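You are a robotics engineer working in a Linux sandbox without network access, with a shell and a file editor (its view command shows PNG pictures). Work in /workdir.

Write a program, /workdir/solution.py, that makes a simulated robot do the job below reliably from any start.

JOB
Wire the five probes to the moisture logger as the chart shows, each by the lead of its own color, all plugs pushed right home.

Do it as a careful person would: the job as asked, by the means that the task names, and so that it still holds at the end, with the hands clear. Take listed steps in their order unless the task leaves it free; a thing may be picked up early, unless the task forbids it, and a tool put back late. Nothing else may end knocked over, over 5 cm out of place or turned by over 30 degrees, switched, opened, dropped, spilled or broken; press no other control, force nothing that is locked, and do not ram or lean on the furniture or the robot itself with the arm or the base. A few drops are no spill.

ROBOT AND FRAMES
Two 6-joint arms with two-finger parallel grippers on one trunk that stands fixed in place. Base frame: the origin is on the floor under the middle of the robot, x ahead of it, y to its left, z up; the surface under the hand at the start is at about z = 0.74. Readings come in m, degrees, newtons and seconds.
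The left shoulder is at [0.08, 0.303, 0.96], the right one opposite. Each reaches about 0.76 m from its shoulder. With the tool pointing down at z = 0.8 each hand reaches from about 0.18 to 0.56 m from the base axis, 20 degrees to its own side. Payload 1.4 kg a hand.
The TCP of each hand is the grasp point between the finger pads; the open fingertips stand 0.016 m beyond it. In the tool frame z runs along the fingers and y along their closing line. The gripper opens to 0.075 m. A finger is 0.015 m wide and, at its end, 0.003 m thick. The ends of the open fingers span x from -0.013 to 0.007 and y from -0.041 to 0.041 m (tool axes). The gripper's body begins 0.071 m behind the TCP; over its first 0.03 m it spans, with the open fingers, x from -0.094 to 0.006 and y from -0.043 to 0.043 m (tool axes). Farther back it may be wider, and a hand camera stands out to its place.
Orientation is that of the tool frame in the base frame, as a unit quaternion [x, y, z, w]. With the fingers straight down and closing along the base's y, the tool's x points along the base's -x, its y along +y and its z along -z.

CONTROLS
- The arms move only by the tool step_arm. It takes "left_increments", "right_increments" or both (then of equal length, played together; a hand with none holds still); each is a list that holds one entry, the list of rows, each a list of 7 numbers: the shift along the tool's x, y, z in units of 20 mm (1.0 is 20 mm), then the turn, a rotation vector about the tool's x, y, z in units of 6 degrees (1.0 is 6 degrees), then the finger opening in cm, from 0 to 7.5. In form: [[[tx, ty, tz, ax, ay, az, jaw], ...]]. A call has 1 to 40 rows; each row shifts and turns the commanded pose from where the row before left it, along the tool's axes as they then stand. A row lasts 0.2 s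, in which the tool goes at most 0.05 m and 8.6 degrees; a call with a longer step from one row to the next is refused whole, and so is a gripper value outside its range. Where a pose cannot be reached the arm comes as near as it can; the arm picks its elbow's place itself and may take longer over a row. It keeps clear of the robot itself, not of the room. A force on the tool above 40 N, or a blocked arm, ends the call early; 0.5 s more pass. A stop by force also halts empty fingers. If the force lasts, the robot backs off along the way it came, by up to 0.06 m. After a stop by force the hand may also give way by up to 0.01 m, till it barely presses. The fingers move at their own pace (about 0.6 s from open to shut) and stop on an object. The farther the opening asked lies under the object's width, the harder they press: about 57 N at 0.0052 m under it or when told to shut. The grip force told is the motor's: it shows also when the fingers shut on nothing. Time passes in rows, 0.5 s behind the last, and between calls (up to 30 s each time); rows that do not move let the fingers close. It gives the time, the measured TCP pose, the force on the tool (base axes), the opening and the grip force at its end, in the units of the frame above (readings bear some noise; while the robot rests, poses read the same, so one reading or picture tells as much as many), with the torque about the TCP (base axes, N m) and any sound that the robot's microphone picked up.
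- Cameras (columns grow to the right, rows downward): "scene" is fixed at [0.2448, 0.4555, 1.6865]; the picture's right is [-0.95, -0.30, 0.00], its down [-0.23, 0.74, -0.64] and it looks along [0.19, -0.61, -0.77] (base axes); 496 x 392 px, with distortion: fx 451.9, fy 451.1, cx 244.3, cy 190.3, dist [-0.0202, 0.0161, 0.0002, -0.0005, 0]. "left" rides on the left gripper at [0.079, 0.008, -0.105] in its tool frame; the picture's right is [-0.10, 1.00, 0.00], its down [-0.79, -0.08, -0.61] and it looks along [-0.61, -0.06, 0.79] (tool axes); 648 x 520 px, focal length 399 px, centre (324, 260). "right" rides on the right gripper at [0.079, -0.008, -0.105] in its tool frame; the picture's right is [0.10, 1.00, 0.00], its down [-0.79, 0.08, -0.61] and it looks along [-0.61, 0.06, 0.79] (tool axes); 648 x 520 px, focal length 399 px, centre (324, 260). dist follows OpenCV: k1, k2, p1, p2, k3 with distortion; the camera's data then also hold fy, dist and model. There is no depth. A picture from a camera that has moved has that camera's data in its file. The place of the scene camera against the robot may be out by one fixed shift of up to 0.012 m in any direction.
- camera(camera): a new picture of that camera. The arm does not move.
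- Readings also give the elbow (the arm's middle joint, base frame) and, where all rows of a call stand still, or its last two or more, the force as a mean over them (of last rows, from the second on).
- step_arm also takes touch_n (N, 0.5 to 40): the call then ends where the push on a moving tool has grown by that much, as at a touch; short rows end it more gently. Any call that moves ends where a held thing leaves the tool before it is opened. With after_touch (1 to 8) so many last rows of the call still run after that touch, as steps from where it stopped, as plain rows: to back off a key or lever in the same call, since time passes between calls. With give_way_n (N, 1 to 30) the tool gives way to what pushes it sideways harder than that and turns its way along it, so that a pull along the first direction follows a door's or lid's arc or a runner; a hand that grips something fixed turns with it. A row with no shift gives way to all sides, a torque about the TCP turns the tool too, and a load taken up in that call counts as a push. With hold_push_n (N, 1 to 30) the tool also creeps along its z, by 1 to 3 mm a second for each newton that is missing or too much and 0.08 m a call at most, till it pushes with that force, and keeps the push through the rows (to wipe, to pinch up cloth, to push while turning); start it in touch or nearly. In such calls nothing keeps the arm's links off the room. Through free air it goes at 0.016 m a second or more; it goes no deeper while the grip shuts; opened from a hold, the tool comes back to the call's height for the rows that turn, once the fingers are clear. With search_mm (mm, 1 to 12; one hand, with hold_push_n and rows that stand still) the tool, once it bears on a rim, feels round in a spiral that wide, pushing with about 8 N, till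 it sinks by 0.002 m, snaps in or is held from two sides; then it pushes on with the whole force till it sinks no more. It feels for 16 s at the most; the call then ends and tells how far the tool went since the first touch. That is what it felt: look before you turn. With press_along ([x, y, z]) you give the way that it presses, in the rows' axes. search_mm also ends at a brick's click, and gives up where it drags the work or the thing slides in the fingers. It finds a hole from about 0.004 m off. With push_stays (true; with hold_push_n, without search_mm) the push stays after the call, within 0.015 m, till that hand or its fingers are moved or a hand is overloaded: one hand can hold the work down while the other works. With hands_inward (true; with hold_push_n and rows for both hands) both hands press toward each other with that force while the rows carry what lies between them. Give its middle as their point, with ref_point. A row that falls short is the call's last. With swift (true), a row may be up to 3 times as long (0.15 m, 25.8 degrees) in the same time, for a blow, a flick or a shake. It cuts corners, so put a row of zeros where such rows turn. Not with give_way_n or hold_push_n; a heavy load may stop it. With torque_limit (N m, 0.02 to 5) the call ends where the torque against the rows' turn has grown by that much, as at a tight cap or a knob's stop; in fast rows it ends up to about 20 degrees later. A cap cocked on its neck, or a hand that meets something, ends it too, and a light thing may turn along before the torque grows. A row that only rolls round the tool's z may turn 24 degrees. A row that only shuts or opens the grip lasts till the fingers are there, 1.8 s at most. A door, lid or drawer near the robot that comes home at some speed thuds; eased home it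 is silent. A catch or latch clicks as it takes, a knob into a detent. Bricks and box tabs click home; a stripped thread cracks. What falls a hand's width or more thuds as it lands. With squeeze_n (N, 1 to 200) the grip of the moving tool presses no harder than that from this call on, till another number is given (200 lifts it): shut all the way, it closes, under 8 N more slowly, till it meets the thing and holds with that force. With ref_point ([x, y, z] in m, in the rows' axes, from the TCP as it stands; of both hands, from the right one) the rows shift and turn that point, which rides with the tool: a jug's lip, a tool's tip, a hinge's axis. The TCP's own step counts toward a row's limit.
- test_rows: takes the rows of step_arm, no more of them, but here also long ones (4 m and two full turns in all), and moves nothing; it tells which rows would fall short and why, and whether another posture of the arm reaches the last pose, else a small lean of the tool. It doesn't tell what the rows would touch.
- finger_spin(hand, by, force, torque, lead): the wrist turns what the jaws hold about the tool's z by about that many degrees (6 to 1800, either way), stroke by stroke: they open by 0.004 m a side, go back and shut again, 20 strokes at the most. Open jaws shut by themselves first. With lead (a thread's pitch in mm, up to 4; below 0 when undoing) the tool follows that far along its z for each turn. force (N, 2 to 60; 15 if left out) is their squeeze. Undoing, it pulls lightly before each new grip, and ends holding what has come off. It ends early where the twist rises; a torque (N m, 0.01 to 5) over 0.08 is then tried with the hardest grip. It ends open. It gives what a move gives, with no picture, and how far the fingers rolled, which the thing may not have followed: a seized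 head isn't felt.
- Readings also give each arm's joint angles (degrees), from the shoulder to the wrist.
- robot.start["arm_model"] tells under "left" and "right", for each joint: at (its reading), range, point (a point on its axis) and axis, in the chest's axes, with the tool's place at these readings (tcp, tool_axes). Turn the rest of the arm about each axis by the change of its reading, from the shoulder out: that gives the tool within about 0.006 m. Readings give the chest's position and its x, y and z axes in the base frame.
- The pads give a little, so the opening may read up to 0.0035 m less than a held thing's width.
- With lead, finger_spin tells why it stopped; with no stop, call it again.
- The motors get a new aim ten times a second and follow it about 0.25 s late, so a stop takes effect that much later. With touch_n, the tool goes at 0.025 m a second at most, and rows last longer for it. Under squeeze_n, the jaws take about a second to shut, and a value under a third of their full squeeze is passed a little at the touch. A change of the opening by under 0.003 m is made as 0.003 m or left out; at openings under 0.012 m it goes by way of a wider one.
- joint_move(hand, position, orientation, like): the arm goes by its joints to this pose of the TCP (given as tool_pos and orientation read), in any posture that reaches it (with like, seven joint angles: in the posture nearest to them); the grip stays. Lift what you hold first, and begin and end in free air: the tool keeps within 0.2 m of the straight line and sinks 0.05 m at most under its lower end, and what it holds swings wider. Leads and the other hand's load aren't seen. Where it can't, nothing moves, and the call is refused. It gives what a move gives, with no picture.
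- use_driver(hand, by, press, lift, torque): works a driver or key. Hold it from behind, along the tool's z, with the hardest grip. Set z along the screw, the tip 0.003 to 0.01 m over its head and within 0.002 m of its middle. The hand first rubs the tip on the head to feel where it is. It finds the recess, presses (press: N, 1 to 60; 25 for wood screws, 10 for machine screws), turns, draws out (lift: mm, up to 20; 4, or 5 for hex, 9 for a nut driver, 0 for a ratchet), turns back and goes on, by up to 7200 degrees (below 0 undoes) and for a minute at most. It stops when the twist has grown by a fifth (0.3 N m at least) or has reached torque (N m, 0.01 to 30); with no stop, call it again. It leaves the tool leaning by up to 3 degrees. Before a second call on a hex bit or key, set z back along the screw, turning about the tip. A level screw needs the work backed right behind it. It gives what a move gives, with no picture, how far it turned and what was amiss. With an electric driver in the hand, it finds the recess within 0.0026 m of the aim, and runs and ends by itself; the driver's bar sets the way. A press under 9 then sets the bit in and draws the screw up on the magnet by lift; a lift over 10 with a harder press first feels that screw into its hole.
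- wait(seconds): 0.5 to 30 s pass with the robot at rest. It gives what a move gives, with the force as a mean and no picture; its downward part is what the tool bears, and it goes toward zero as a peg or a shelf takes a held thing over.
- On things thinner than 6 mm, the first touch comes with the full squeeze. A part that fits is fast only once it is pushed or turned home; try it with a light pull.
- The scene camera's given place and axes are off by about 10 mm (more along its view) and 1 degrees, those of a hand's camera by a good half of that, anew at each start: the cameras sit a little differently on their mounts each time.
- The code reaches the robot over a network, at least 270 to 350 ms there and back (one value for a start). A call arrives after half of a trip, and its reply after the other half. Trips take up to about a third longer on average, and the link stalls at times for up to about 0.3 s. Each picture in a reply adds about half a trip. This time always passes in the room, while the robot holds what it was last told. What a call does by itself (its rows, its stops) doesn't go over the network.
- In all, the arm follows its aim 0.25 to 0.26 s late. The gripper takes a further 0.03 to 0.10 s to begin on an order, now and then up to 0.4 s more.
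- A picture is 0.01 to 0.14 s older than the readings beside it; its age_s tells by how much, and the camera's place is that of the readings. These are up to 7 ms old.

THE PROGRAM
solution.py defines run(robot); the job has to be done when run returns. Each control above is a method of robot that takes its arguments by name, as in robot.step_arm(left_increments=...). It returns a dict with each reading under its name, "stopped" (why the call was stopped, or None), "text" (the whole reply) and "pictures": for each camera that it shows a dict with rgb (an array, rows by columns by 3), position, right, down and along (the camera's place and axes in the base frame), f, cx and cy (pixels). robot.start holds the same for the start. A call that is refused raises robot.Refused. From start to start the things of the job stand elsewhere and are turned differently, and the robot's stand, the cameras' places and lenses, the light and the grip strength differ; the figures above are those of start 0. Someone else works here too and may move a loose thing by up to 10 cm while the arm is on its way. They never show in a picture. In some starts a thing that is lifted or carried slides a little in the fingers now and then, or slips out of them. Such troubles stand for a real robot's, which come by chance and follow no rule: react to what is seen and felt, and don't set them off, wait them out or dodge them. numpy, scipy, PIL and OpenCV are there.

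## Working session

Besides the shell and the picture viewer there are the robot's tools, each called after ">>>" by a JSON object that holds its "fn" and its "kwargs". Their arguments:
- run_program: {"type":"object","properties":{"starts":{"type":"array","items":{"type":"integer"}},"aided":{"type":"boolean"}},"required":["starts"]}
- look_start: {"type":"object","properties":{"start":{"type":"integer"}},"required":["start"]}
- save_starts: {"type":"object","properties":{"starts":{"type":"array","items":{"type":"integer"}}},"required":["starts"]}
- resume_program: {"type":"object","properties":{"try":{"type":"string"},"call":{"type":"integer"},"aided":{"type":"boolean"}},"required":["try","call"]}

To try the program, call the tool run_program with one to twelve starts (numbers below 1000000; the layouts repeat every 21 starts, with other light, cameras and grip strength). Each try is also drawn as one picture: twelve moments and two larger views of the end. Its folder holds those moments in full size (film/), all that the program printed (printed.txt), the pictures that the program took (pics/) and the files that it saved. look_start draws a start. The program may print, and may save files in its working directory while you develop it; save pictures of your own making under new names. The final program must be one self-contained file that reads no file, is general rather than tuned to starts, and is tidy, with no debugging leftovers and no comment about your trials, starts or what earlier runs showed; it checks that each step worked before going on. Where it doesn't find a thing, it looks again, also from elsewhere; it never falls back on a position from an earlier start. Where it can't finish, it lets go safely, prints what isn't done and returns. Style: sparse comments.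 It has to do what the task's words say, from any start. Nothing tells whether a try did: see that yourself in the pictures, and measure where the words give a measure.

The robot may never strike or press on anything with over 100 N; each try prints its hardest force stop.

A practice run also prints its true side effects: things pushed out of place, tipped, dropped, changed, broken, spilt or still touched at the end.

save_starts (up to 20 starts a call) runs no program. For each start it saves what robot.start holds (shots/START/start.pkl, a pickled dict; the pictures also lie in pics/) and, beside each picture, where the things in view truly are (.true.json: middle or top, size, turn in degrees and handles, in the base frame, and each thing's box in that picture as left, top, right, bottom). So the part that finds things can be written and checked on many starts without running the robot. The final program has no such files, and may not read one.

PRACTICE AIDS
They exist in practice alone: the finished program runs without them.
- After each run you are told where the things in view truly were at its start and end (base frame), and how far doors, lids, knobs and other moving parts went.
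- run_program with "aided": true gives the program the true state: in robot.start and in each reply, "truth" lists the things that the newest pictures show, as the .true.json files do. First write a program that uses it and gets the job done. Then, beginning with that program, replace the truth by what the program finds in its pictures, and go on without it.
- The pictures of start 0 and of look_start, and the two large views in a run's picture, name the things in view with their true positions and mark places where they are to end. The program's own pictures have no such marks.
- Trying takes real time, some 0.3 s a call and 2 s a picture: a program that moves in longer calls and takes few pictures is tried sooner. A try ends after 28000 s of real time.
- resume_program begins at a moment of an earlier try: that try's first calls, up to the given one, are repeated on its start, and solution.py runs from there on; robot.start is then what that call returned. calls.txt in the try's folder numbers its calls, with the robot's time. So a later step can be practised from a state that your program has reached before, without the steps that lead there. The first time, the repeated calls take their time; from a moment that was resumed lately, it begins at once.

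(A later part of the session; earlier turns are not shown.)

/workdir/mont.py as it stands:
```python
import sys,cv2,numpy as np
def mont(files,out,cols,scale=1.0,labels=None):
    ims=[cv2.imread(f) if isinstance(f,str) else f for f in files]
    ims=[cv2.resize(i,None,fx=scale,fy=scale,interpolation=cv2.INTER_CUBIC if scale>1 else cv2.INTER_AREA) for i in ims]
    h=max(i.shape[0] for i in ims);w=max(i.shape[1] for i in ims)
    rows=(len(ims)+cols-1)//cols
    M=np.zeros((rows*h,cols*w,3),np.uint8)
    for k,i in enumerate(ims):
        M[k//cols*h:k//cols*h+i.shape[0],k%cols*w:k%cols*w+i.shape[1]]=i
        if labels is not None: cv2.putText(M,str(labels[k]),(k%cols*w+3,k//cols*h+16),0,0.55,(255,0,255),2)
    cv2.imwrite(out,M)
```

```bash
cd /workdir && sed -n 1,290p src/job.py
```

```text
class Unfinished(Exception):
    pass


class Job:
    def __init__(self, robot):
        self.robot = robot
        self.arms = [Arm(robot, side) for side in ("left", "right")]
        self.bench = Bench()
        self.busy = None

    def park(self, arm):
        outward = heading(60 * arm.sign)
        p = arm.base + 0.3 * outward + 1.05 * UP
        arm.travel(p, arm.upright(p, -outward, 25))

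    def use(self, arm):
        if self.busy not in (None, arm):
            self.park(self.busy)
            arm.settle()
        self.busy = arm
        return arm

    def nearest(self, point):
        return min(self.arms, key=lambda arm: norm(arm.base - flat(point)) - 0.06 * (arm is self.busy))

    def glance(self, target, distance=0.3, roll=0, arm=None, jaw=7.5):
        """A picture from above the target, or None if no arm gets there."""
        arm = arm or self.nearest(target)
        inward = unit(arm.base - flat(target))
        for lean, extra in sorted(itertools.product(range(0, 55, 6), range(-100, 101, 20)),
                                  key=lambda c: c[0] + abs(c[1]) / 2):
            R = arm.upright(target, turn(UP * np.radians(roll + extra)) @ inward, lean)
            eye, axes = arm.eye(np.zeros(3), R)
            sight = axes @ unit([0, -0.3, 1])
            p = target - sight * max(distance, (0.9 + eye[2] - target[2]) / max(-sight[2], 0.3)) - eye
            if arm.margin(p, R) > 4:
                arm.jaw = jaw
                self.use(arm).travel(p, R)
                return arm.look()
        return None

    def survey(self):
        """Find the logger, the probes, the table's rim and the leads, and calibrate both arms on the way."""
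        bench, sights, tips = self.bench, [], []

        def note(view):
            if view is not None:
                sights.append((view, find_rings(view), find_sockets(view), []))

        self.use(self.arms[1])
        for arm in self.arms:
            for bearing, radius, lean in ((50, 0.3, 3), (30, 0.42, 10), (0, 0.42, 10), (0, 0.23, 0),
                                          (-40, 0.29, 3), (-32, 0.42, 10)):
                outward = heading(bearing * arm.sign)
                p = arm.base + radius * outward + UP
                self.use(arm).travel(p, arm.upright(p, -outward, lean))
                note(arm.look())
        for attempt in range(6):
            points = max((view.on_plane(rings, PORT_Z) for view, rings, *_ in sights[::-1]),
                         key=lambda points: len(points) + 10 * (row_of_ports(points) is not None))
            if row_of_ports(points) is not None:
                bench.set_ports(points[row_of_ports(points)])
                break
            if len(points):
                note(self.glance(np.median(points, axis=0), 0.36, (0, 40, -40)[attempt % 3]))
        else:
            raise Unfinished("the logger was not found")
        ports = bench.ports()
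        main = self.nearest(ports[2])
        for arm in sorted(self.arms, key=lambda arm: arm is main):
            if arm is main:
                shots = [(ports[0], 0.24, 70), (ports[1], 0.22, 10), (ports[2] + [0.06, 0, 0], 0.32, 0),
                         (ports[3], 0.22, -20), (ports[4], 0.24, -75)]
            else:
                end = ports[0 if arm.sign > 0 else 4]
                shots = [(end + [0.05, 0, 0], 0.3, 50), (end, 0.28, 0), (end + [0.1, 0.1 * arm.sign, 0], 0.28, -60)]
            for shot in [(ports[2] + [0.1, 0.48 * arm.sign, 0], 0.38, 0)] + shots:
                note(self.glance(*shot, arm))
            own = [view for view, *_ in sights if view.arm is arm]
            pixels = find_fingertips(own)
            if pixels is not None:
                tips.append((own[0], pixels))
        bench.guess_sockets(sights)
        for loose in (True, False):
            bench.calibrate(self.arms, tips, sights, loose)
        views = [view for view, *_ in sights]
        bench.map_table(views)
        for colour in COLOURS:
            bench.plugs[colour] = merge_plugs(views, colour, bench)
            for view, _, _, plugs in sights:
                plugs += [(colour, view.project(centre)) for centre, *_ in find_plugs(view, colour, bench)]
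        bench.calibrate(self.arms, tips, sights, False)
        bench.map_table(views)
        lid = bench.lid()
        bench.lid_pattern = pattern(max(views, key=lambda view: view.shows(lid).mean() - norm(view.origin - ports[2]) / 2), lid)
        for colour in COLOURS:
            bench.plugs[colour] = merge_plugs(views, colour, bench)
            bench.cords[colour] = trace_cord(find_cord(views, colour, bench, TABLE + 0.009, 0.6), None)[0]
            bench.places[colour] = [centre for centre, _ in bench.plugs[colour]] or list(bench.cords[colour][::50])
        for view in views:
            bench.note(view)
        self.study_chart(main)

    def study_chart(self, arm):
        for aside, lean in itertools.product((0, 0.15, -0.15, 0.3, -0.3), (38, 46)):
            outward = unit(flat(self.bench.ports()[2]) + [0.4, aside, 0] - arm.base)
            p = arm.base + 0.36 * outward + 1.05 * UP
            arm.jaw = 0
            self.use(arm).travel(p, arm.upright(p, -outward, lean))
            self.bench.wiring = read_chart(arm.look())
            if self.bench.wiring:
                return
        raise Unfinished("the chart could not be read")

    def inspect(self, target, distance=0.3, rolls=(0,), jaw=7.5):
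        views = list(filter(None, (self.glance(target, distance, roll, None, jaw) for roll in rolls)))
        for view in views:
            self.bench.note(view)
        return views

    def spot_plugs(self, colour, views):
        bench = self.bench
        bench.plugs[colour] = merge_plugs(views, colour, bench)[:2 if bench.anchor(colour) is None else 1]
        bench.places[colour] = [centre for centre, _ in bench.plugs[colour]] or bench.places[colour]
        log('located', colour, *[str(c * 1000) + str(a[:2] * 100) for c, a in bench.plugs[colour]], len(views), 'views', views and true_all(views[0], colour, self))
        return views

    def locate(self, colour):
        """Look for the loose plugs of a lead where they are expected."""
        views = []
        for target in self.bench.places[colour]:
            if not any(self.bench.shown(view, target + circle(0.04, 8)).mean() > 0.7 for view in views):
                views += self.inspect(target)
        return self.spot_plugs(colour, views)

    def search(self, colour):
        """Follow the cord of a lead in pictures from three sides: from where it is expected, else all over the table."""
        bench, views, visited = self.bench, [], []
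        anchor, known, middle = bench.anchor(colour), bench.places[colour], at_height(bench.ports()[2], TABLE)
        if anchor is None:
            grid = [middle + [x, y, 0] for x in (0, 0.27) for y in np.arange(-0.5, 0.51, 0.25)]
            targets = known + sorted(grid, key=lambda place: norm(place - (known + [middle])[0]))
        else:
            targets = [anchor + 0.25 * (place - anchor) for place in known[:1]] + [anchor] + known + list(anchor + circle(0.15, 4))
        while targets and (anchor is None or len(views) < 9):
            target = targets.pop(0)
            if distances(flat(target), visited) < 0.08:
                continue
            visited.append(flat(target))
            first = self.inspect(target, 0.38, (0,), 0)
            if first and cord_mask(first[0], colour).sum() > 150:
                views = views[-6:] + first + self.inspect(target, 0.38, (80, -80), 0)
                cord, _, way = trace_cord(find_cord(views, colour, bench), anchor)
                log('  traced', colour, [view.n for view in views], len(way), way.max(initial=0).round(2))
                if way.max(initial=0) > (0.25 if anchor is None else 0.38):
                    break
                targets[:0] = cord[np.argsort(way)[-1:]]
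        return self.spot_plugs(colour, views)

    def seats(self, colour, end):
        """For each arm: the cost of plugging into that hole, and the best angle between the plug and the fingers."""
        hole = self.bench.hole(colour, end)
        return {arm: min((plan_seat(arm, self.bench, hole, held_at(angle), heading(0))[0] + (angle - 22) / 3, angle)
                         for angle in (22, 28, 34, 40)) for arm in self.arms}

    def plan_plugging(self, colour, end):
        """The best way to pick up a plug of a lead and to stand it up for that hole: cost, grasp and angle."""
        bench, best = self.bench, (np.inf, None, None)
        for arm, (seat, goal) in self.seats(colour, end).items():
            for centre, axis in bench.plugs[colour]:
                grasp = plan_grasp(arm, bench, one_rod(centre, axis), PLUG_RADIUS, PIN_FIRST_ANGLES)
                if seat + grasp.cost < best[0]:
                    cost = seat + grasp.cost + plan_pivot(arm, bench, colour, angle_of(gripped(grasp)), goal, centre)[0]
                    log('    option', arm.side, centre * 1000, 'seat', round(seat, 1), goal, 'grasp', round(grasp.cost, 1), 'all', round(cost, 1))
                    if cost < best[0]:
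                        best = cost, grasp, goal
        return best

    def plan_put_down(self, arm, colour, end, plug):
        seats = {picker: cost for picker, (cost, _) in self.seats(colour, end).items()}
        return (plan_lay if self.bench.anchor(colour) is None else plan_place)(arm, self.bench, colour, plug, seats)

    def plan_by_plug(self, colour, end):
        """The best grasp of a plug for moving a lead."""
        best = np.inf, Grasp(np.inf)
        for arm, (centre, axis) in itertools.product(self.arms, self.bench.plugs[colour]):
            grasp = plan_grasp(arm, self.bench, one_rod(centre, axis), PLUG_RADIUS, PLUG_ANGLES)
            if grasp.cost < best[0]:
                cost = grasp.cost + self.plan_put_down(arm, colour, end, gripped(grasp)).cost
                log('  by plug', arm.side, centre * 1000, *np.round([grasp.cost, cost], 1))
                if cost < best[0]:
                    best = cost, grasp
        return best[1]

    def plan_by_cord(self, colour, end, views):
        """The best grasp of the cord for moving a lead, the way along the cord to it, and how to lay the lead out."""
        bench, anchor, best = self.bench, self.bench.anchor(colour), (np.inf, Grasp(np.inf), None, None)
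        cord, axes, way = trace_cord(find_cord(views, colour, bench), anchor)
        if len(cord):
            bench.cords[colour] = cord
            others = [find_cord(views, c, bench) for c in COLOURS if c != colour]
            rods, ways = cord_rods(bench, cord, axes, way, others, way.max() / 2 if anchor is None else 0.34)
            for arm in self.arms:
                grasp = plan_grasp(arm, bench, rods, CORD_RADIUS, CORD_ANGLES)
                if grasp.arm:
                    lay = (self.plan_put_down(arm, colour, end, None) if anchor is None else
                           plan_draw(arm, bench, colour, end, ways[grasp.which], np.sign(grasp.tilt[0, 0])))
                    log('  by cord', arm.side, grasp.centre * 1000, *np.round([grasp.cost, lay.cost, ways[grasp.which]], 2))
                    if grasp.cost + lay.cost < best[0]:
                        best = grasp.cost + lay.cost, grasp, ways[grasp.which], lay
        return best[1:]

    def sight_rod(self, view, colour, grasp, cord):
        """The middle and the axis of the plug or the piece of cord that is about to be grasped, or None."""
        if grasp.radius == CORD_RADIUS:
            across = np.cross(UP, grasp.axis)
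            shift = cord_shift(view, colour, grasp.centre + cord, across)
            return None if shift is None else (grasp.centre + shift * across, grasp.axis)
        seen = [plug[:2] for plug in find_plugs(view, colour, self.bench)
                if plug[1] @ grasp.axis > 0.7 and norm(plug[0] - grasp.centre) < 0.02]
        return min(seen, key=lambda plug: norm(plug[0] - grasp.centre), default=None)

    def approach(self, grasp, colour):
        """Come down over a plug or a cord, looking at it twice. Gives the grasp as it then stands, or None."""
        arm, cord = self.use(grasp.arm), self.bench.cords[colour] - grasp.centre
        arm.settle()
        for gap, go in ((HOVER, arm.travel), (0.024, arm.move)):
            p, R = grasp_pose(grasp.centre, grasp.axis, grasp.radius, grasp.tilt)
            arm.jaw = 100 * grasp.opening
            go(p - gap * R[:, 2], R)
            view = arm.look()
            seen = self.sight_rod(view, colour, grasp, cord[lengths(cord - 0.006 * UP) < 0.02])
            log('  seen', view.n, seen and ((seen[0] - grasp.centre) * 1000, seen[1][:2] * 100))
            if seen:
                grasp = grasp._replace(centre=seen[0], axis=seen[1])
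            elif gap == HOVER and view.shows(grasp.centre + np.outer([-0.022, 0, 0.022], grasp.axis)).all():
                return None
            if arm.margin(*grasp_pose(grasp.centre, grasp.axis, grasp.radius, grasp.tilt)) < -1:
                again = plan_grasp(arm, self.bench, one_rod(grasp.centre, grasp.axis), grasp.radius, grasp.angles)
                log('! replan', round(again.cost, 1))
                if again.arm is None or again.tilt[0, 0] * grasp.tilt[0, 0] < 0:
                    return None
                grasp = again
        return grasp

    def pinch(self, grasp):
        """Set the fingers down round a plug or a cord, shut them and lift it. False if they then hold nothing."""
        arm, plug = grasp.arm, grasp.radius == PLUG_RADIUS
        p, R = grasp_pose(grasp.centre, grasp.axis, grasp.radius, grasp.tilt)
        p = p - 0.002 * grasp.axis * plug
        arm.move(p - 0.014 * R[:, 2], R, rest=1)
        if norm(np.cross(arm.pose()[0] - p, R[:, 2])) > 0.002:
            arm.inch(arm.joints(p - 0.012 * R[:, 2], R) - arm.q - arm.slack, 2)
        arm.move(p - 0.004 * UP, R, 0.006)
        if arm.pose()[0][2] < p[2] - 0.002:
            arm.move(p - 0.01 * UP, R, 0.006, 1)
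        for _ in range(3 if grasp.centre[2] < TABLE + 0.008 else 0):
            if arm.rise(-0.004 - 0.004 * (abs(R[2, 1]) > 0.2)) > -0.002:
                break
        log('  off', R.T @ (arm.pose()[0] - p) * 1000)
        arm.grip(0, squeeze_n=20)
        arm.grip(0, 2, squeeze_n=200 if plug else 8)
        if arm.holds(grasp.radius):
            arm.move(p - (HOVER if plug else 0.02) * R[:, 2], R, 0.015)
        log('  holds', arm.holds(grasp.radius), arm.opening)
        return arm.holds(grasp.radius)

    def pick_up(self, planned, colour):
        """Take a lead by a plug or by its cord. Gives the grasp as it was made, or None."""
        log('grasp', planned.arm.side, planned.radius, planned.centre * 1000, 'cost', round(planned.cost, 1), Rot.from_matrix(planned.tilt).as_euler('ZXY', degrees=True), planned.opening)
        bench, grasp = self.bench, self.approach(planned, colour)
        if grasp and self.pinch(grasp):
            bench.expect(colour, *bench.places[colour])
            grasp.arm.tether = bench.anchor(colour)
            return grasp
        bench.tried.append(planned.centre)
        if grasp:
            self.let_go(grasp.arm)
        return None

    def let_go(self, arm):
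        arm.held = arm.tether = None
        arm.grip(2.4)
        p, R = arm.pose()
        arm.move(p + 0.05 * UP, R, 0.012, 0)

    def leave(self, arm, colour, places):
```

```bash
cd /workdir && sed -n 291,570p src/job.py
```

```text
        """Let go of a lead, which is to lie at these places, or else somewhere under the hand."""
        self.bench.expect(colour, *([arm.tip()] + self.bench.places[colour][:2] if places is None else places))
        self.let_go(arm)

    def convey(self, arm, radius, *stages):
        """Follow lists of poses one after the other. False as soon as the lead is lost."""
        for poses in stages:
            arm.follow([pose for a, b in zip([arm.pose()] + poses, poses) for pose in arm.line(a, b, 0.022)], 4)
            if not arm.holds(radius):
                log('! LOST')
                return False
        return True

    def hoist(self, arm, radius, lay):
        """Lift a loose lead till it hangs clear of everything, swing it over and let it down."""
        p, first = arm.pose()[0] + 0.08 * UP, lay.poses[0][0]
        top, over = (hanging_pose(arm, at_height(point, HOIST_Z), lay.roll)[0] for point in (p, first))
        log('hoist', lay.line[0] * 1000, lay.line[-1] * 1000, round(lay.cost, 1), np.degrees([roll_of(arm), lay.roll]))
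        return self.convey(arm, radius, glide(arm, (p, roll_of(arm)), (at_height(p, HOIST_Z), lay.roll), 16),
                           glide(arm, (top, lay.roll), (over, lay.roll), int(8 + 45 * norm(over - top))),
                           glide(arm, (over, lay.roll), (first, lay.roll), 8), lay.poses)

    def draw_out(self, arm, anchor, way, lay):
        """Lift the held cord round its seated plug, neither taut nor slack, and lay the loose plug down."""
        reach, dome = way - 0.055, []
        ends = (np.r_[arm.pose()[0], roll_of(arm)], np.r_[lay.poses[0][0], lay.roll])
        for *point, roll in np.linspace(*ends, 24):
            offset = flat(point - anchor)
            offset *= min(0.8 * reach / max(norm(offset), 0.01), 1)
            dome.append(hanging_pose(arm, anchor + offset + np.sqrt(reach ** 2 - offset @ offset) * UP, roll))
        log('draw', lay.line[3] * 1000, round(lay.cost, 1), np.degrees([ends[0][3], lay.roll]))
        return self.convey(arm, CORD_RADIUS, dome, lay.poses)

    def put_down(self, arm, colour, end, plug):
        """Lay the plug that the arm may still hold beside the logger."""
        lay = self.plan_put_down(arm, colour, end, plug) if arm.holds(PLUG_RADIUS) else Lay(np.inf)
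        log('put down', round(lay.cost, 1), lay.poses and (lay.line[0] * 1000, (lay.line[0] - lay.line[1])[:2] * 4000))
        done = False
        if lay.poses and self.bench.anchor(colour) is None:
            done = self.hoist(arm, PLUG_RADIUS, lay)
        elif lay.poses:
            (p, R), = lay.poses
            done = (arm.travel(p + lay.line[1] - lay.line[0] + 0.06 * UP, R) and arm.move(p + 0.02 * UP, R, rest=0)
                    and arm.move(p, R, 0.008))
        self.leave(arm, colour, lay.line[1:2] if done else None)

    def move_by_plug(self, colour, end, planned):
        grasp = self.pick_up(planned, colour)
        if grasp:
            self.put_down(grasp.arm, colour, end, gripped(grasp))

    def move_by_cord(self, colour, planned, way, lay):
        arm, anchor = planned.arm, self.bench.anchor(colour)
        if not self.pick_up(planned, colour):
            return
        if anchor is None:
            self.leave(arm, colour, lay.line[[9, 14]] if self.hoist(arm, CORD_RADIUS, lay) else None)
        else:
            self.leave(arm, colour, lay.line[3:4] if self.draw_out(arm, anchor, way, lay) else None)

    def sight_plug(self, arm, colour):
        """How the plug sits in the fingers, looked at from more than one place if need be; None if it is gone."""
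        for _ in range(3):
            if not arm.holds(PLUG_RADIUS):
                break
            plug = find_held(arm.look(), colour)
            if plug is not None:
                return plug
            p, R = arm.pose()
            arm.move(p + 0.03 * UP + 0.03 * unit(arm.base - flat(p)), R)
        return None

    def stand_up(self, arm, colour, held, goal):
        """Lever the loosely held plug against a wall until it points nearly along the fingers."""
        plug = find_held(arm.look(), colour, held - 8, held + 8) or held_at(held)
        for stroke in range(3):
            wall = plan_pivot(arm, self.bench, colour, held, goal, arm.pose()[0])[1]
            if wall is None or not arm.holds(PLUG_RADIUS):
                return False
            point, inward = wall
            log('wall', point * 1000, inward[:2] * 100)
            path = functools.partial(pivot_path, point - 0.003 * stroke * UP, inward, held, goal)
            (p, R), stage, angle = path(0, [0])[0], 0, held
            overlap = 0.013 + 0.005 * stroke - (norm(plug[0] - PINCH) + 0.002 - LEVER) / 2
            go = arm.move if stroke and norm(arm.pose()[0] - p) < 0.1 else arm.travel
            if not (go(p - 0.02 * inward + 0.05 * UP, R) and arm.move(p - 0.015 * inward, R, rest=0)):
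                return False
            arm.grip(0, 2, squeeze_n=5)
            while angle > goal + 4 and stage < (1.3 if angle < 90 else 0.99) and arm.holds(PLUG_RADIUS):
                step = np.clip((angle - goal) / 80, 0.05, 0.2) if stage else 0.6
                if not arm.follow(path(overlap, np.linspace(stage, stage + step, int(step / 0.07) + 2))):
                    break
                stage += step
                log('  stage', round(stage, 2))
                plug = find_held(arm.look(), colour, -10, 54)
                angle = 90 if plug is None else angle_of(plug)
            p, R = arm.pose()
            arm.move(p - 0.02 * inward, R, 0.01, 0)
            arm.grip(0, 2, squeeze_n=200)
            arm.move(p - 0.04 * inward + 0.05 * UP, R)
            plug = self.sight_plug(arm, colour)
            if plug is None or angle_of(plug) < goal + 15:
                break
            held = max(angle_of(plug), 60)
        arm.held = plug
        return plug is not None and 3 < angle_of(plug) < 50

    def sight_hole(self, arm, colour, end, trail):
        """Hold the plug upright over its hole. Gives the hole's place and the pattern round it, or None."""
        bench = self.bench
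        for attempt in range(4):
            hole = bench.hole(colour, end)
            cost, R = plan_seat(arm, bench, hole, arm.held, turn(UP * (0, 0, 1.2, -1.2)[attempt]) @ trail)
            if cost == np.inf or not arm.travel(hole + 0.022 * UP - R @ arm.held[0], R):
                return None
            view, angle = arm.look(), angle_of(arm.held)
            bench.note(view)
            plug = find_held(view, colour, -10, 54)
            if plug is not None and plug[2] > arm.held[2] - 0.3:
                arm.held = plug
            if abs(angle_of(arm.held) - angle) > 2.5 and not attempt:
                continue
            seen = find_hole(view, hole, 0.012) if norm(bench.hole(colour, end) - hole) < 0.008 else None
            log('  hole', view.n, None if seen is None else (seen - hole) * 1000, 'seat', round(cost, 1), true_held(view, colour))
            if seen is not None:
                grid = level_grid(seen, 0, (0.018, 0.018), 0.0003)
                return seen, pattern(view, grid, lengths(grid - seen) < 0.002 + (PORT_RADIUS if end == "port" else SOCKET_RADIUS))
            arm.move(hole + 0.12 * UP - R @ arm.held[0], R)
            bench.note(arm.look())
        return None

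    def insert(self, arm, colour, end, trail):
        """Set the pin down, see how far off the hole it is and set it down again, till it sinks in; then push it home."""
        sighted = self.sight_hole(arm, colour, end, trail)
        if sighted is None:
            return False
        hole, patch = sighted
        R = arm.pose()[1]
        away = unit(flat(hole - arm.eye(*arm.pose())[0]))
        aside = np.cross(UP, away)

        def offset():
            view = arm.look()
            score, shift = match(pattern(view, level_grid(hole, 0, (0.028, 0.028), 0.0003)), patch)
            miss = view.on_plane(view.project(arm.tip()), hole[2]) - hole - 0.0003 * np.r_[shift, 0]
            log('  offset', view.n, np.array([miss @ away, miss @ aside]) * 1000, 'score', round(float(score), 2), 'shift', shift * 0.3, 'tip', (arm.tip() - hole) * 1000, true_held(view, colour))
            return miss

        arc, target = arm.jacobian()[:, 1], hole + 0.003 * away + 0.002 * aside
        arm.move(target + 0.01 * arc / arc[2] - R @ arm.held[0], R, 0.008)
        arm.snapped, level, near = False, None, 0
        for _ in range(12):
            if not arm.holds(PLUG_RADIUS):
                return False
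            if level:
                arm.steer(target)
            arm.touch_down(level or hole[2], bool(level))
            miss, z = offset(), arm.tip()[2]
            level = z if level is None or abs(z - level - 0.001) < 0.003 or z > level else level
            if abs(miss @ aside) < 0.0025 and miss @ away < 0.0025:
                if 0.0006 < norm(miss) < 0.0025:
                    arm.press(-4 * UP - 2 * unit(miss))
                arm.press(-12 * UP, 3)
                log('  pressed', round((arm.tip()[2] - level) * 1000, 1))
                if arm.snapped or (arm.tip()[2] < level - 0.0035 and offset() @ away < -0.003):
                    return self.push_home(arm, hole, away)
                arm.press(-UP, 2)
                miss = offset()
                if arm.tip()[2] < level - 0.0015 and miss @ away < -0.0025:
                    return self.push_home(arm, hole, away)
                near += norm(miss) < 0.0012
            target = arm.tip() - miss + 0.0004 * min(near, 4) * turn(UP * 2.4 * near) @ away
            arm.rise(level + 0.005 - arm.tip()[2] + 0.01 * (miss @ away < -0.006))
        return False

    def push_home(self, arm, hole, away):
        """Push ever harder, rocking the plug if it sticks, until it snaps in."""
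        p, R = arm.pose()
        pivot, aside = hole - 0.004 * UP, np.cross(UP, away)
        rocks = [(0, 0)] * 4 + [(3, 0), (-3, 0), (0, 3), (0, -3), (6, 0), (-6, 0), (0, 6), (0, -6)] + [(0, 0)] * 3
        for force, (a, b) in zip((16, 19, 22, 25) + (24,) * 8 + (28, 32, 36), rocks):
            if arm.snapped or not arm.holds(PLUG_RADIUS):
                break
            tilt = turn(np.radians(a) * aside + np.radians(b) * away)
            arm.press(-force * UP, 2, arm.joints(pivot + tilt @ (p - pivot), tilt @ R) if a or b else None)
            if not a and not b:
                p, R = arm.pose()
            log('  push', force, a, b, arm.snapped)
        arm.press(0 * UP, 2)
        log('  pushed', arm.snapped)
        return arm.snapped

    def seat(self, arm, colour, end, trail):
        """Insert the held plug; if that fails, see anew how it sits in the fingers and try once more."""
        for _ in range(2):
            if self.insert(arm, colour, end, trail):
                return True
            p, R = arm.pose()
            arm.move(p + 0.03 * UP, R, 0.006, 0)
            plug = self.sight_plug(arm, colour)
            if plug is None or not 3 < angle_of(plug) < 50:
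                break
            arm.held = plug
        return False

    def plug_in(self, colour, end, planned, goal):
        arm, bench, grasp = planned.arm, self.bench, self.pick_up(planned, colour)
        if grasp is None:
            return
        trail, places = heading(0), []
        ready = self.stand_up(arm, colour, angle_of(gripped(grasp)), goal)
        if ready and bench.anchor(colour) is None:
            lay = plan_trail(arm, bench, colour, end, arm.held)
            trail, places = unit(lay.line[1] - lay.line[0]), [lay.line[3]]
            ready = self.hoist(arm, PLUG_RADIUS, lay)
        if ready and self.seat(arm, colour, end, trail):
            bench.seated.add((colour, end))
            bench.tried.clear()
            log('SEATED', colour, end)
            self.leave(arm, colour, places)
        else:
            log('FAILED', colour, end)
            self.put_down(arm, colour, end, arm.held or gripped(grasp))

    def advance(self, colour, end, limit):
        """Plug in if the cost of that is under the limit; else bring the lead to a better place and return False."""
        for look in (self.locate, self.search):
            views = look(colour)
            cost, grasp, goal = self.plan_plugging(colour, end)
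            log('plan', colour, end, round(cost, 1))
            if cost < limit:
                self.plug_in(colour, end, grasp, goal)
                return True
            grasp = self.plan_by_plug(colour, end)
            if grasp.cost < 18:
                break
        else:
            cord, way, lay = self.plan_by_cord(colour, end, views)
            if cord.cost + 10 < grasp.cost:
                self.move_by_cord(colour, cord, way, lay)
                return False
        if grasp.arm:
            self.move_by_plug(colour, end, grasp)
        return False

    def open_ends(self, colour):
        return [end for end in ENDS if (colour, end) not in self.bench.seated]

    def wire(self, colour):
        moves = 0
        for _ in range(10):
            if not self.open_ends(colour) or moves > 5:
                break
            checkpoint(self)
            moves = 0 if self.advance(colour, self.open_ends(colour)[0], 14 + 5 * moves) else moves + 1


def run(robot):
    job = Job(Spy(robot)) if not RESUME else restore(robot)
    try:
        if not job.bench.wiring:
            job.survey()
        for colour in ("yellow", "blue", "green", "red", "white"):
            job.wire(colour)
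        job.inspect(job.bench.ports()[2] + [0.06, 0, 0], 0.3, (0, 60, -60), 0)
        job.park(job.busy)
        print("open:", [(colour, end) for colour in COLOURS for end in job.open_ends(colour)])
    except Unfinished as reason:
        print("Not finished:", reason)
    finally:
        dump(job)
```

View /workdir/start0/pics/000_scene.png

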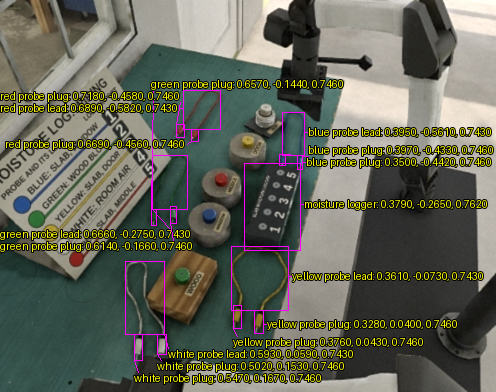

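```bash
cd /workdir && ls runs | tail -12 && cat dg.py && cat mock.py && cat dev.py | head -60
```

```text
021_start8
021_start9
022_start10
022_start11
022_start12
022_start13
022_start14
022_start15
022_start16
022_start17
022_start5
022_start9
import sys,re,glob
def nums(s): return [float(x) for x in re.findall(r'-?\d+\.?\d*(?:e-?\d+)?',s)]
for run in sys.argv[1:]:
  for d in sorted(glob.glob(f'runs/{run}*')) if not run[-1].isdigit() or '_' not in run else [f'runs/{run}']:
    print('==',d); line=''; off=0; pushes=[]
    for l in open(d+'/log.txt'):
        l=l.rstrip(); t=l.strip()
        if l.startswith('#'):
            if 'stopped' in l: line+=f' STOP@{l.split()[0][1:]}'
            elif 'reach' in l: line+=f' REACH@{l.split()[0][1:]}'
            continue
        if t.startswith('CHECKPOINT'):
            if line: print(line)
            line=t.split()[1]; off=0
        elif t.startswith('located'):
            a=t.split('TRUE')[0]; P=re.findall(r'\[([^\]]*)\]\[([^\]]*)\]',a)
            import math
            line+=' '+t.split()[1][0]+' '+''.join('(%d,%d>%d)'%(*nums(p)[:2],math.degrees(math.atan2(*nums(q)[::-1]))) for p,q in P)+'v'+re.search(r'(\d+) views',t).group(1)
        elif t.startswith('plan'): line+=' '+t.split()[2]+':'+t.split()[3]
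        elif t.startswith('grasp'): w=t.split(); line+=' G'+w[1][0].upper()+('c' if w[2]=='0.002' else '')+'%s'%str([int(x) for x in nums(t.split('cost')[1])[1:4]]).replace(' ','')
        elif t.startswith('off '): line+='%s'%str([int(round(x)) for x in nums(t)]).replace(' ','')
        elif t.startswith('holds False'): line+=' MISS'
        elif t.startswith('put down'): n=nums(t); line+=' put'+(str([int(x) for x in n[1:3]]).replace(' ','') if len(n)>2 else ' NONE')
        elif t.startswith('hoist'): line+=' HO'
        elif t.startswith('draw'): line+=' DRAW'
        elif t.startswith('traced'): line+=' tr'+t.split()[-1]
        elif t.startswith('seen') and 'None' in t: line+=' unseen'
        elif t.startswith('wall'): line+=' W'
        elif t.startswith('held'): line+=' %d'%nums(t)[1]+('?' if 0<float(re.search(r'score (\S+)',t).group(1))<6.5 else '')
        elif t.startswith('not held'): line+=' notheld'
        elif t.startswith('hole'): line+=' H'+('-' if 'None' in t else ''); line+=('t'+re.search(r'tilt (\d+)',t).group(1) if 'tilt' in t else '')
        elif t.startswith('offset'): line+='.'
        elif t.startswith('push '): line+='p'
        elif t.split()[0] in('SEATED','FAILED'): line+=' '+t.split()[0]
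        elif t.startswith('SOCKET'): line+=' sock'
        elif t.startswith('LOGGER'): line+=' logger'
        elif t.startswith('!'): line+=' '+t
    print(line)
from t36 import *
import dev
class Mock:
    class Refused(Exception): pass
    def __init__(s,job):
        s.job=job; s.start=job.robot.start; s.path=[]; s.calls=0; s.open={'left':0.012,'right':0.012}; s.pose={a.side:a.told for a in job.arms}
        job.robot=s
        for a in job.arms: a.robot=s; a.aim=a.told; a.q=a.kin.inverse(*a.told); a.held=None
    def reply(s):
        r=dict(text='',stopped=None,t=0)
        for a in s.job.arms:
            p,R=s.pose[a.side]; q=a.kin.inverse(p,R)
            r.update({a.side+'_tool_pos':p,a.side+'_orientation':Rot.from_matrix(R).as_quat(),a.side+'_joint angles':np.insert(np.degrees(q),2,0),a.side+'_opening':s.open[a.side],a.side+'_ft_force':[0,0,0],a.side+'_finger_force':0})
        return r
    def step_arm(s,**k):
        s.calls+=1
        for a in s.job.arms:
            for row in k.get(a.side+'_increments',[[]])[0]:
                p,R=s.pose[a.side]; row=np.array(row); assert norm(row[:3])*0.02<=0.05 and norm(row[3:6])*6<=8.6,row
                s.pose[a.side]=p+R@row[:3]*0.02,R@turn(np.radians(row[3:6]*6)); q=a.kin.inverse(*s.pose[a.side]); s.path.append(np.r_[s.pose[a.side][0],np.degrees(q),a.kin.margin(q),s.calls])
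        return s.reply()
    def joint_move(s,hand,position,orientation,like):
        s.pose[hand]=np.array(position),Rot.from_quat(orientation).as_matrix(); return s.reply()
dev.log=lambda *a:print(*a) if a[0]=='put down' else None; dev.trace=lambda *a:None
if __name__=='__main__':
  job,V=first(sys.argv[1]); b=job.bench; m=Mock(job); ims=[]; n=0
  def show(name):
    global n
    P=np.array(m.path); m.path=[]; print(name,len(P),'rows',int(P[-1,-1]-P[0,-1]+1),'calls','min margin',P[:,9].min().round(1))
    if n<6:
        im=np.full((260,1200,3),255,np.uint8); X=np.linspace(0,390,len(P)); C=[(255,0,0),(0,160,0),(0,0,255),(200,0,200),(0,160,200),(0,0,0)]
        for k in range(3): dots(im,np.column_stack([X,170-110*P[:,k]]),C[k],1)
        for k in range(6): dots(im,np.column_stack([400+X,130-P[:,3+k]]),C[k],1)
        dots(im,np.column_stack([950-300*P[:,1],260-300*P[:,0]]),C[0],1); cv2.putText(im,name,(810,20),0,0.5,(0,0,0)); ims.append(im[::1]); n+=1
  for c in ('yellow','blue','green','red','white'):
    t=time.time(); cost,g,goal=job.plan_plugging(c,'port'); g2=job.plan_by_plug(c,'port'); print(c,round(cost,1),round(g2.cost,1),round(time.time()-t,1))
    if g2.arm is None: continue
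    a=g2.arm; m.open[a.side]=0.012
    p,R=grasp_pose(g2.centre,g2.axis,g2.radius,g2.tilt); a.travel(p+0.05*UP,R); m.path=[]
    job.put_down(a,c,'port',gripped(g2)); show(c+' lay')
    a=job.nearest(b.hole(c,'port')); w=plan_pivot(a,b,c,90,22,b.ports()[0])[1]; p,R=pivot_path(*w,90,22,0,[1])[0]; a.travel(p+0.05*UP,R); m.path=[]
    a.held=held_at(22); lay=plan_trail(a,b,c,'port',a.held); job.hoist(a,PLUG_RADIUS,lay); show(c+' trail %.1f %s'%(lay.cost,lay.line[3]*1000)); a.held=None
    b.seated|={(c,'port')}
    m.open[a.side]=0.003; an=b.anchor(c); p=an+[0.2,0.05,0.03]; a.travel(*hanging_pose(a,p,0.3)); m.path=[]
    lay=plan_draw(a,b,c,'probe',0.34,-1); job.draw_out(a,an,0.34,lay); show(c+' draw %.1f %s'%(lay.cost,lay.line[3]*1000))
    m.open[a.side]=a.opening=0.012; job.put_down(a,c,'probe',held_at(-90)); print('place',b.places[c][0]*1000); m.path=[]
    b.expect(c); b.seated|={(c,'probe')}
  cv2.imwrite('v/a.png',cv2.resize(np.vstack(ims),None,fx=0.75,fy=0.6,interpolation=cv2.INTER_AREA))
import pickle,glob,time,sys,json,os
from mont import mont
OFFLINE=True
for _f in ('core','dbg','view','arm','see','bench','plan','job'): exec(compile(open(f'/workdir/src/{_f}.py').read(),f'/workdir/src/{_f}.py','exec'))
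def bgr(v): return v.rgb[...,::-1].copy()
def dots(im,uv,c=(0,255,255),r=1):
    for p in np.reshape(uv,(-1,2)):
        if np.all(np.abs(p)<3000): cv2.circle(im,(int(round(p[0]*8)),int(round(p[1]*8))),int(r*8),c,-1,cv2.LINE_AA,3)
class Fake:
    Refused=Exception
def load(run,only=None):
    run=run if run.startswith('runs') else 'runs/'+run
    S=pickle.load(open(run+'/state.pkl','rb')); r=Fake(); r.start=S['start']; job=Job(r)
    for a in job.arms:
        a.errors=np.r_[S['errors'][a.side],0,0,0][:15]; p,R=a.told; pic=r.start['pictures'][a.side]
        a.mount=S['mounts'][a.side] if 'mounts' in S else (R.T@(pic['position']-p),R.T@camera_axes(pic))
    job.bench.__dict__.update(S['bench']); views=[]
    files=sorted(glob.glob(run+'/pics/*.png'),key=lambda f:int(os.path.basename(f).split('_')[0])); files=[f for f in files if '/000_' not in f and 'scene' not in f]
    files=files[-len(S['views']):]
    for d,f in zip(S['views'],files):
        if only is not None and d['n'] not in only: continue
        a=job.arms[d['side']=='right']; a.opening=d['opening']; a.q=d['q']; a.held=d.get('held')
        v=View(dict(d['picture'],rgb=cv2.imread(f)[...,::-1]),a); v.n=d['n']; v.truth=d['truth']; v.file=f; views.append(v)
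    return job,views
def load_rec(s):
    f=f'v/rec{s}.pkl'
    r=Fake(); r.start=pickle.load(open(f'shots/{s}/start.pkl','rb')); job=Job(r); views=[]
    for k,e in enumerate(pickle.load(open(f'runs/012_start{s}/rec.pkl','rb'))):
        a=job.arms[e['side']=='right']; a.opening=e['opening']; v=View(e['pic'],a); v.n=k; v.truth=e['truth']; views.append(v)
    b=job.bench
    if not os.path.exists(f):
        sights=[(v,find_rings(v),find_sockets(v)) for v in views]
        for v,rings,_ in sights:
            P=v.on_plane(rings,PORT_Z); row=row_of_ports(P)
            if row is not None: b.set_ports(P[row])
        tips=[]
        for a in job.arms:
            own=[v for v in views[:12] if v.arm is a]; tips.append((own[0],find_fingertips(own)))
        b.guess_sockets(sights)
        for l in(True,False): b.calibrate(job.arms,tips,sights,l)
        pickle.dump((b.logger,b.sockets,[a.errors for a in job.arms]),open(f,'wb'))
    b.logger,b.sockets,E=pickle.load(open(f,'rb'))
    for a,e in zip(job.arms,E): a.errors=e
    for v in views: v.place()
    return job,views
def mosaic(job,V,z=0.743,cell=0.0015):
    y0=job.bench.logger[1]
    xs=np.arange(0.85,0.22,-cell); ys=np.arange(y0+0.62,y0-0.55,-cell)
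    P=np.dstack(np.meshgrid(xs,ys,[z],indexing='ij')); best=np.zeros(P.shape[:2]); im=np.zeros(P.shape,np.uint8)
    for v in V:
        d=v.origin-P; w=d[...,2]/lengths(d)*v.shows(P); m=w>best; best[m]=w[m]; im[m]=sample(bgr(v),v.project(P))[m]
    return im,lambda p:np.stack([(ys[0]-p[...,1])/cell,(xs[0]-p[...,0])/cell],-1)
BGR=dict(blue=(255,120,0),green=(0,255,0),yellow=(0,255,255),white=(255,255,255),red=(0,0,255))
def draw_bench(job,im,px):
    b=job.bench
    xs=np.arange(0.22,0.85,0.002); ys=np.arange(-1,1,0.002); P=np.dstack(np.meshgrid(xs,ys,[TABLE+0.02],indexing='ij'))
    dots(im,px(P[abs(b.clearance(P))<0.0008]),(255,0,255),0.5); dots(im,px(P[abs(b.mapped(b.ground,P))<0.0015]),(255,255,0),0.5)
def truth_job(s):
    r=Fake(); r.start=pickle.load(open(f'shots/{s}/start.pkl','rb')); job=Job(r); b=job.bench
    T={}
```

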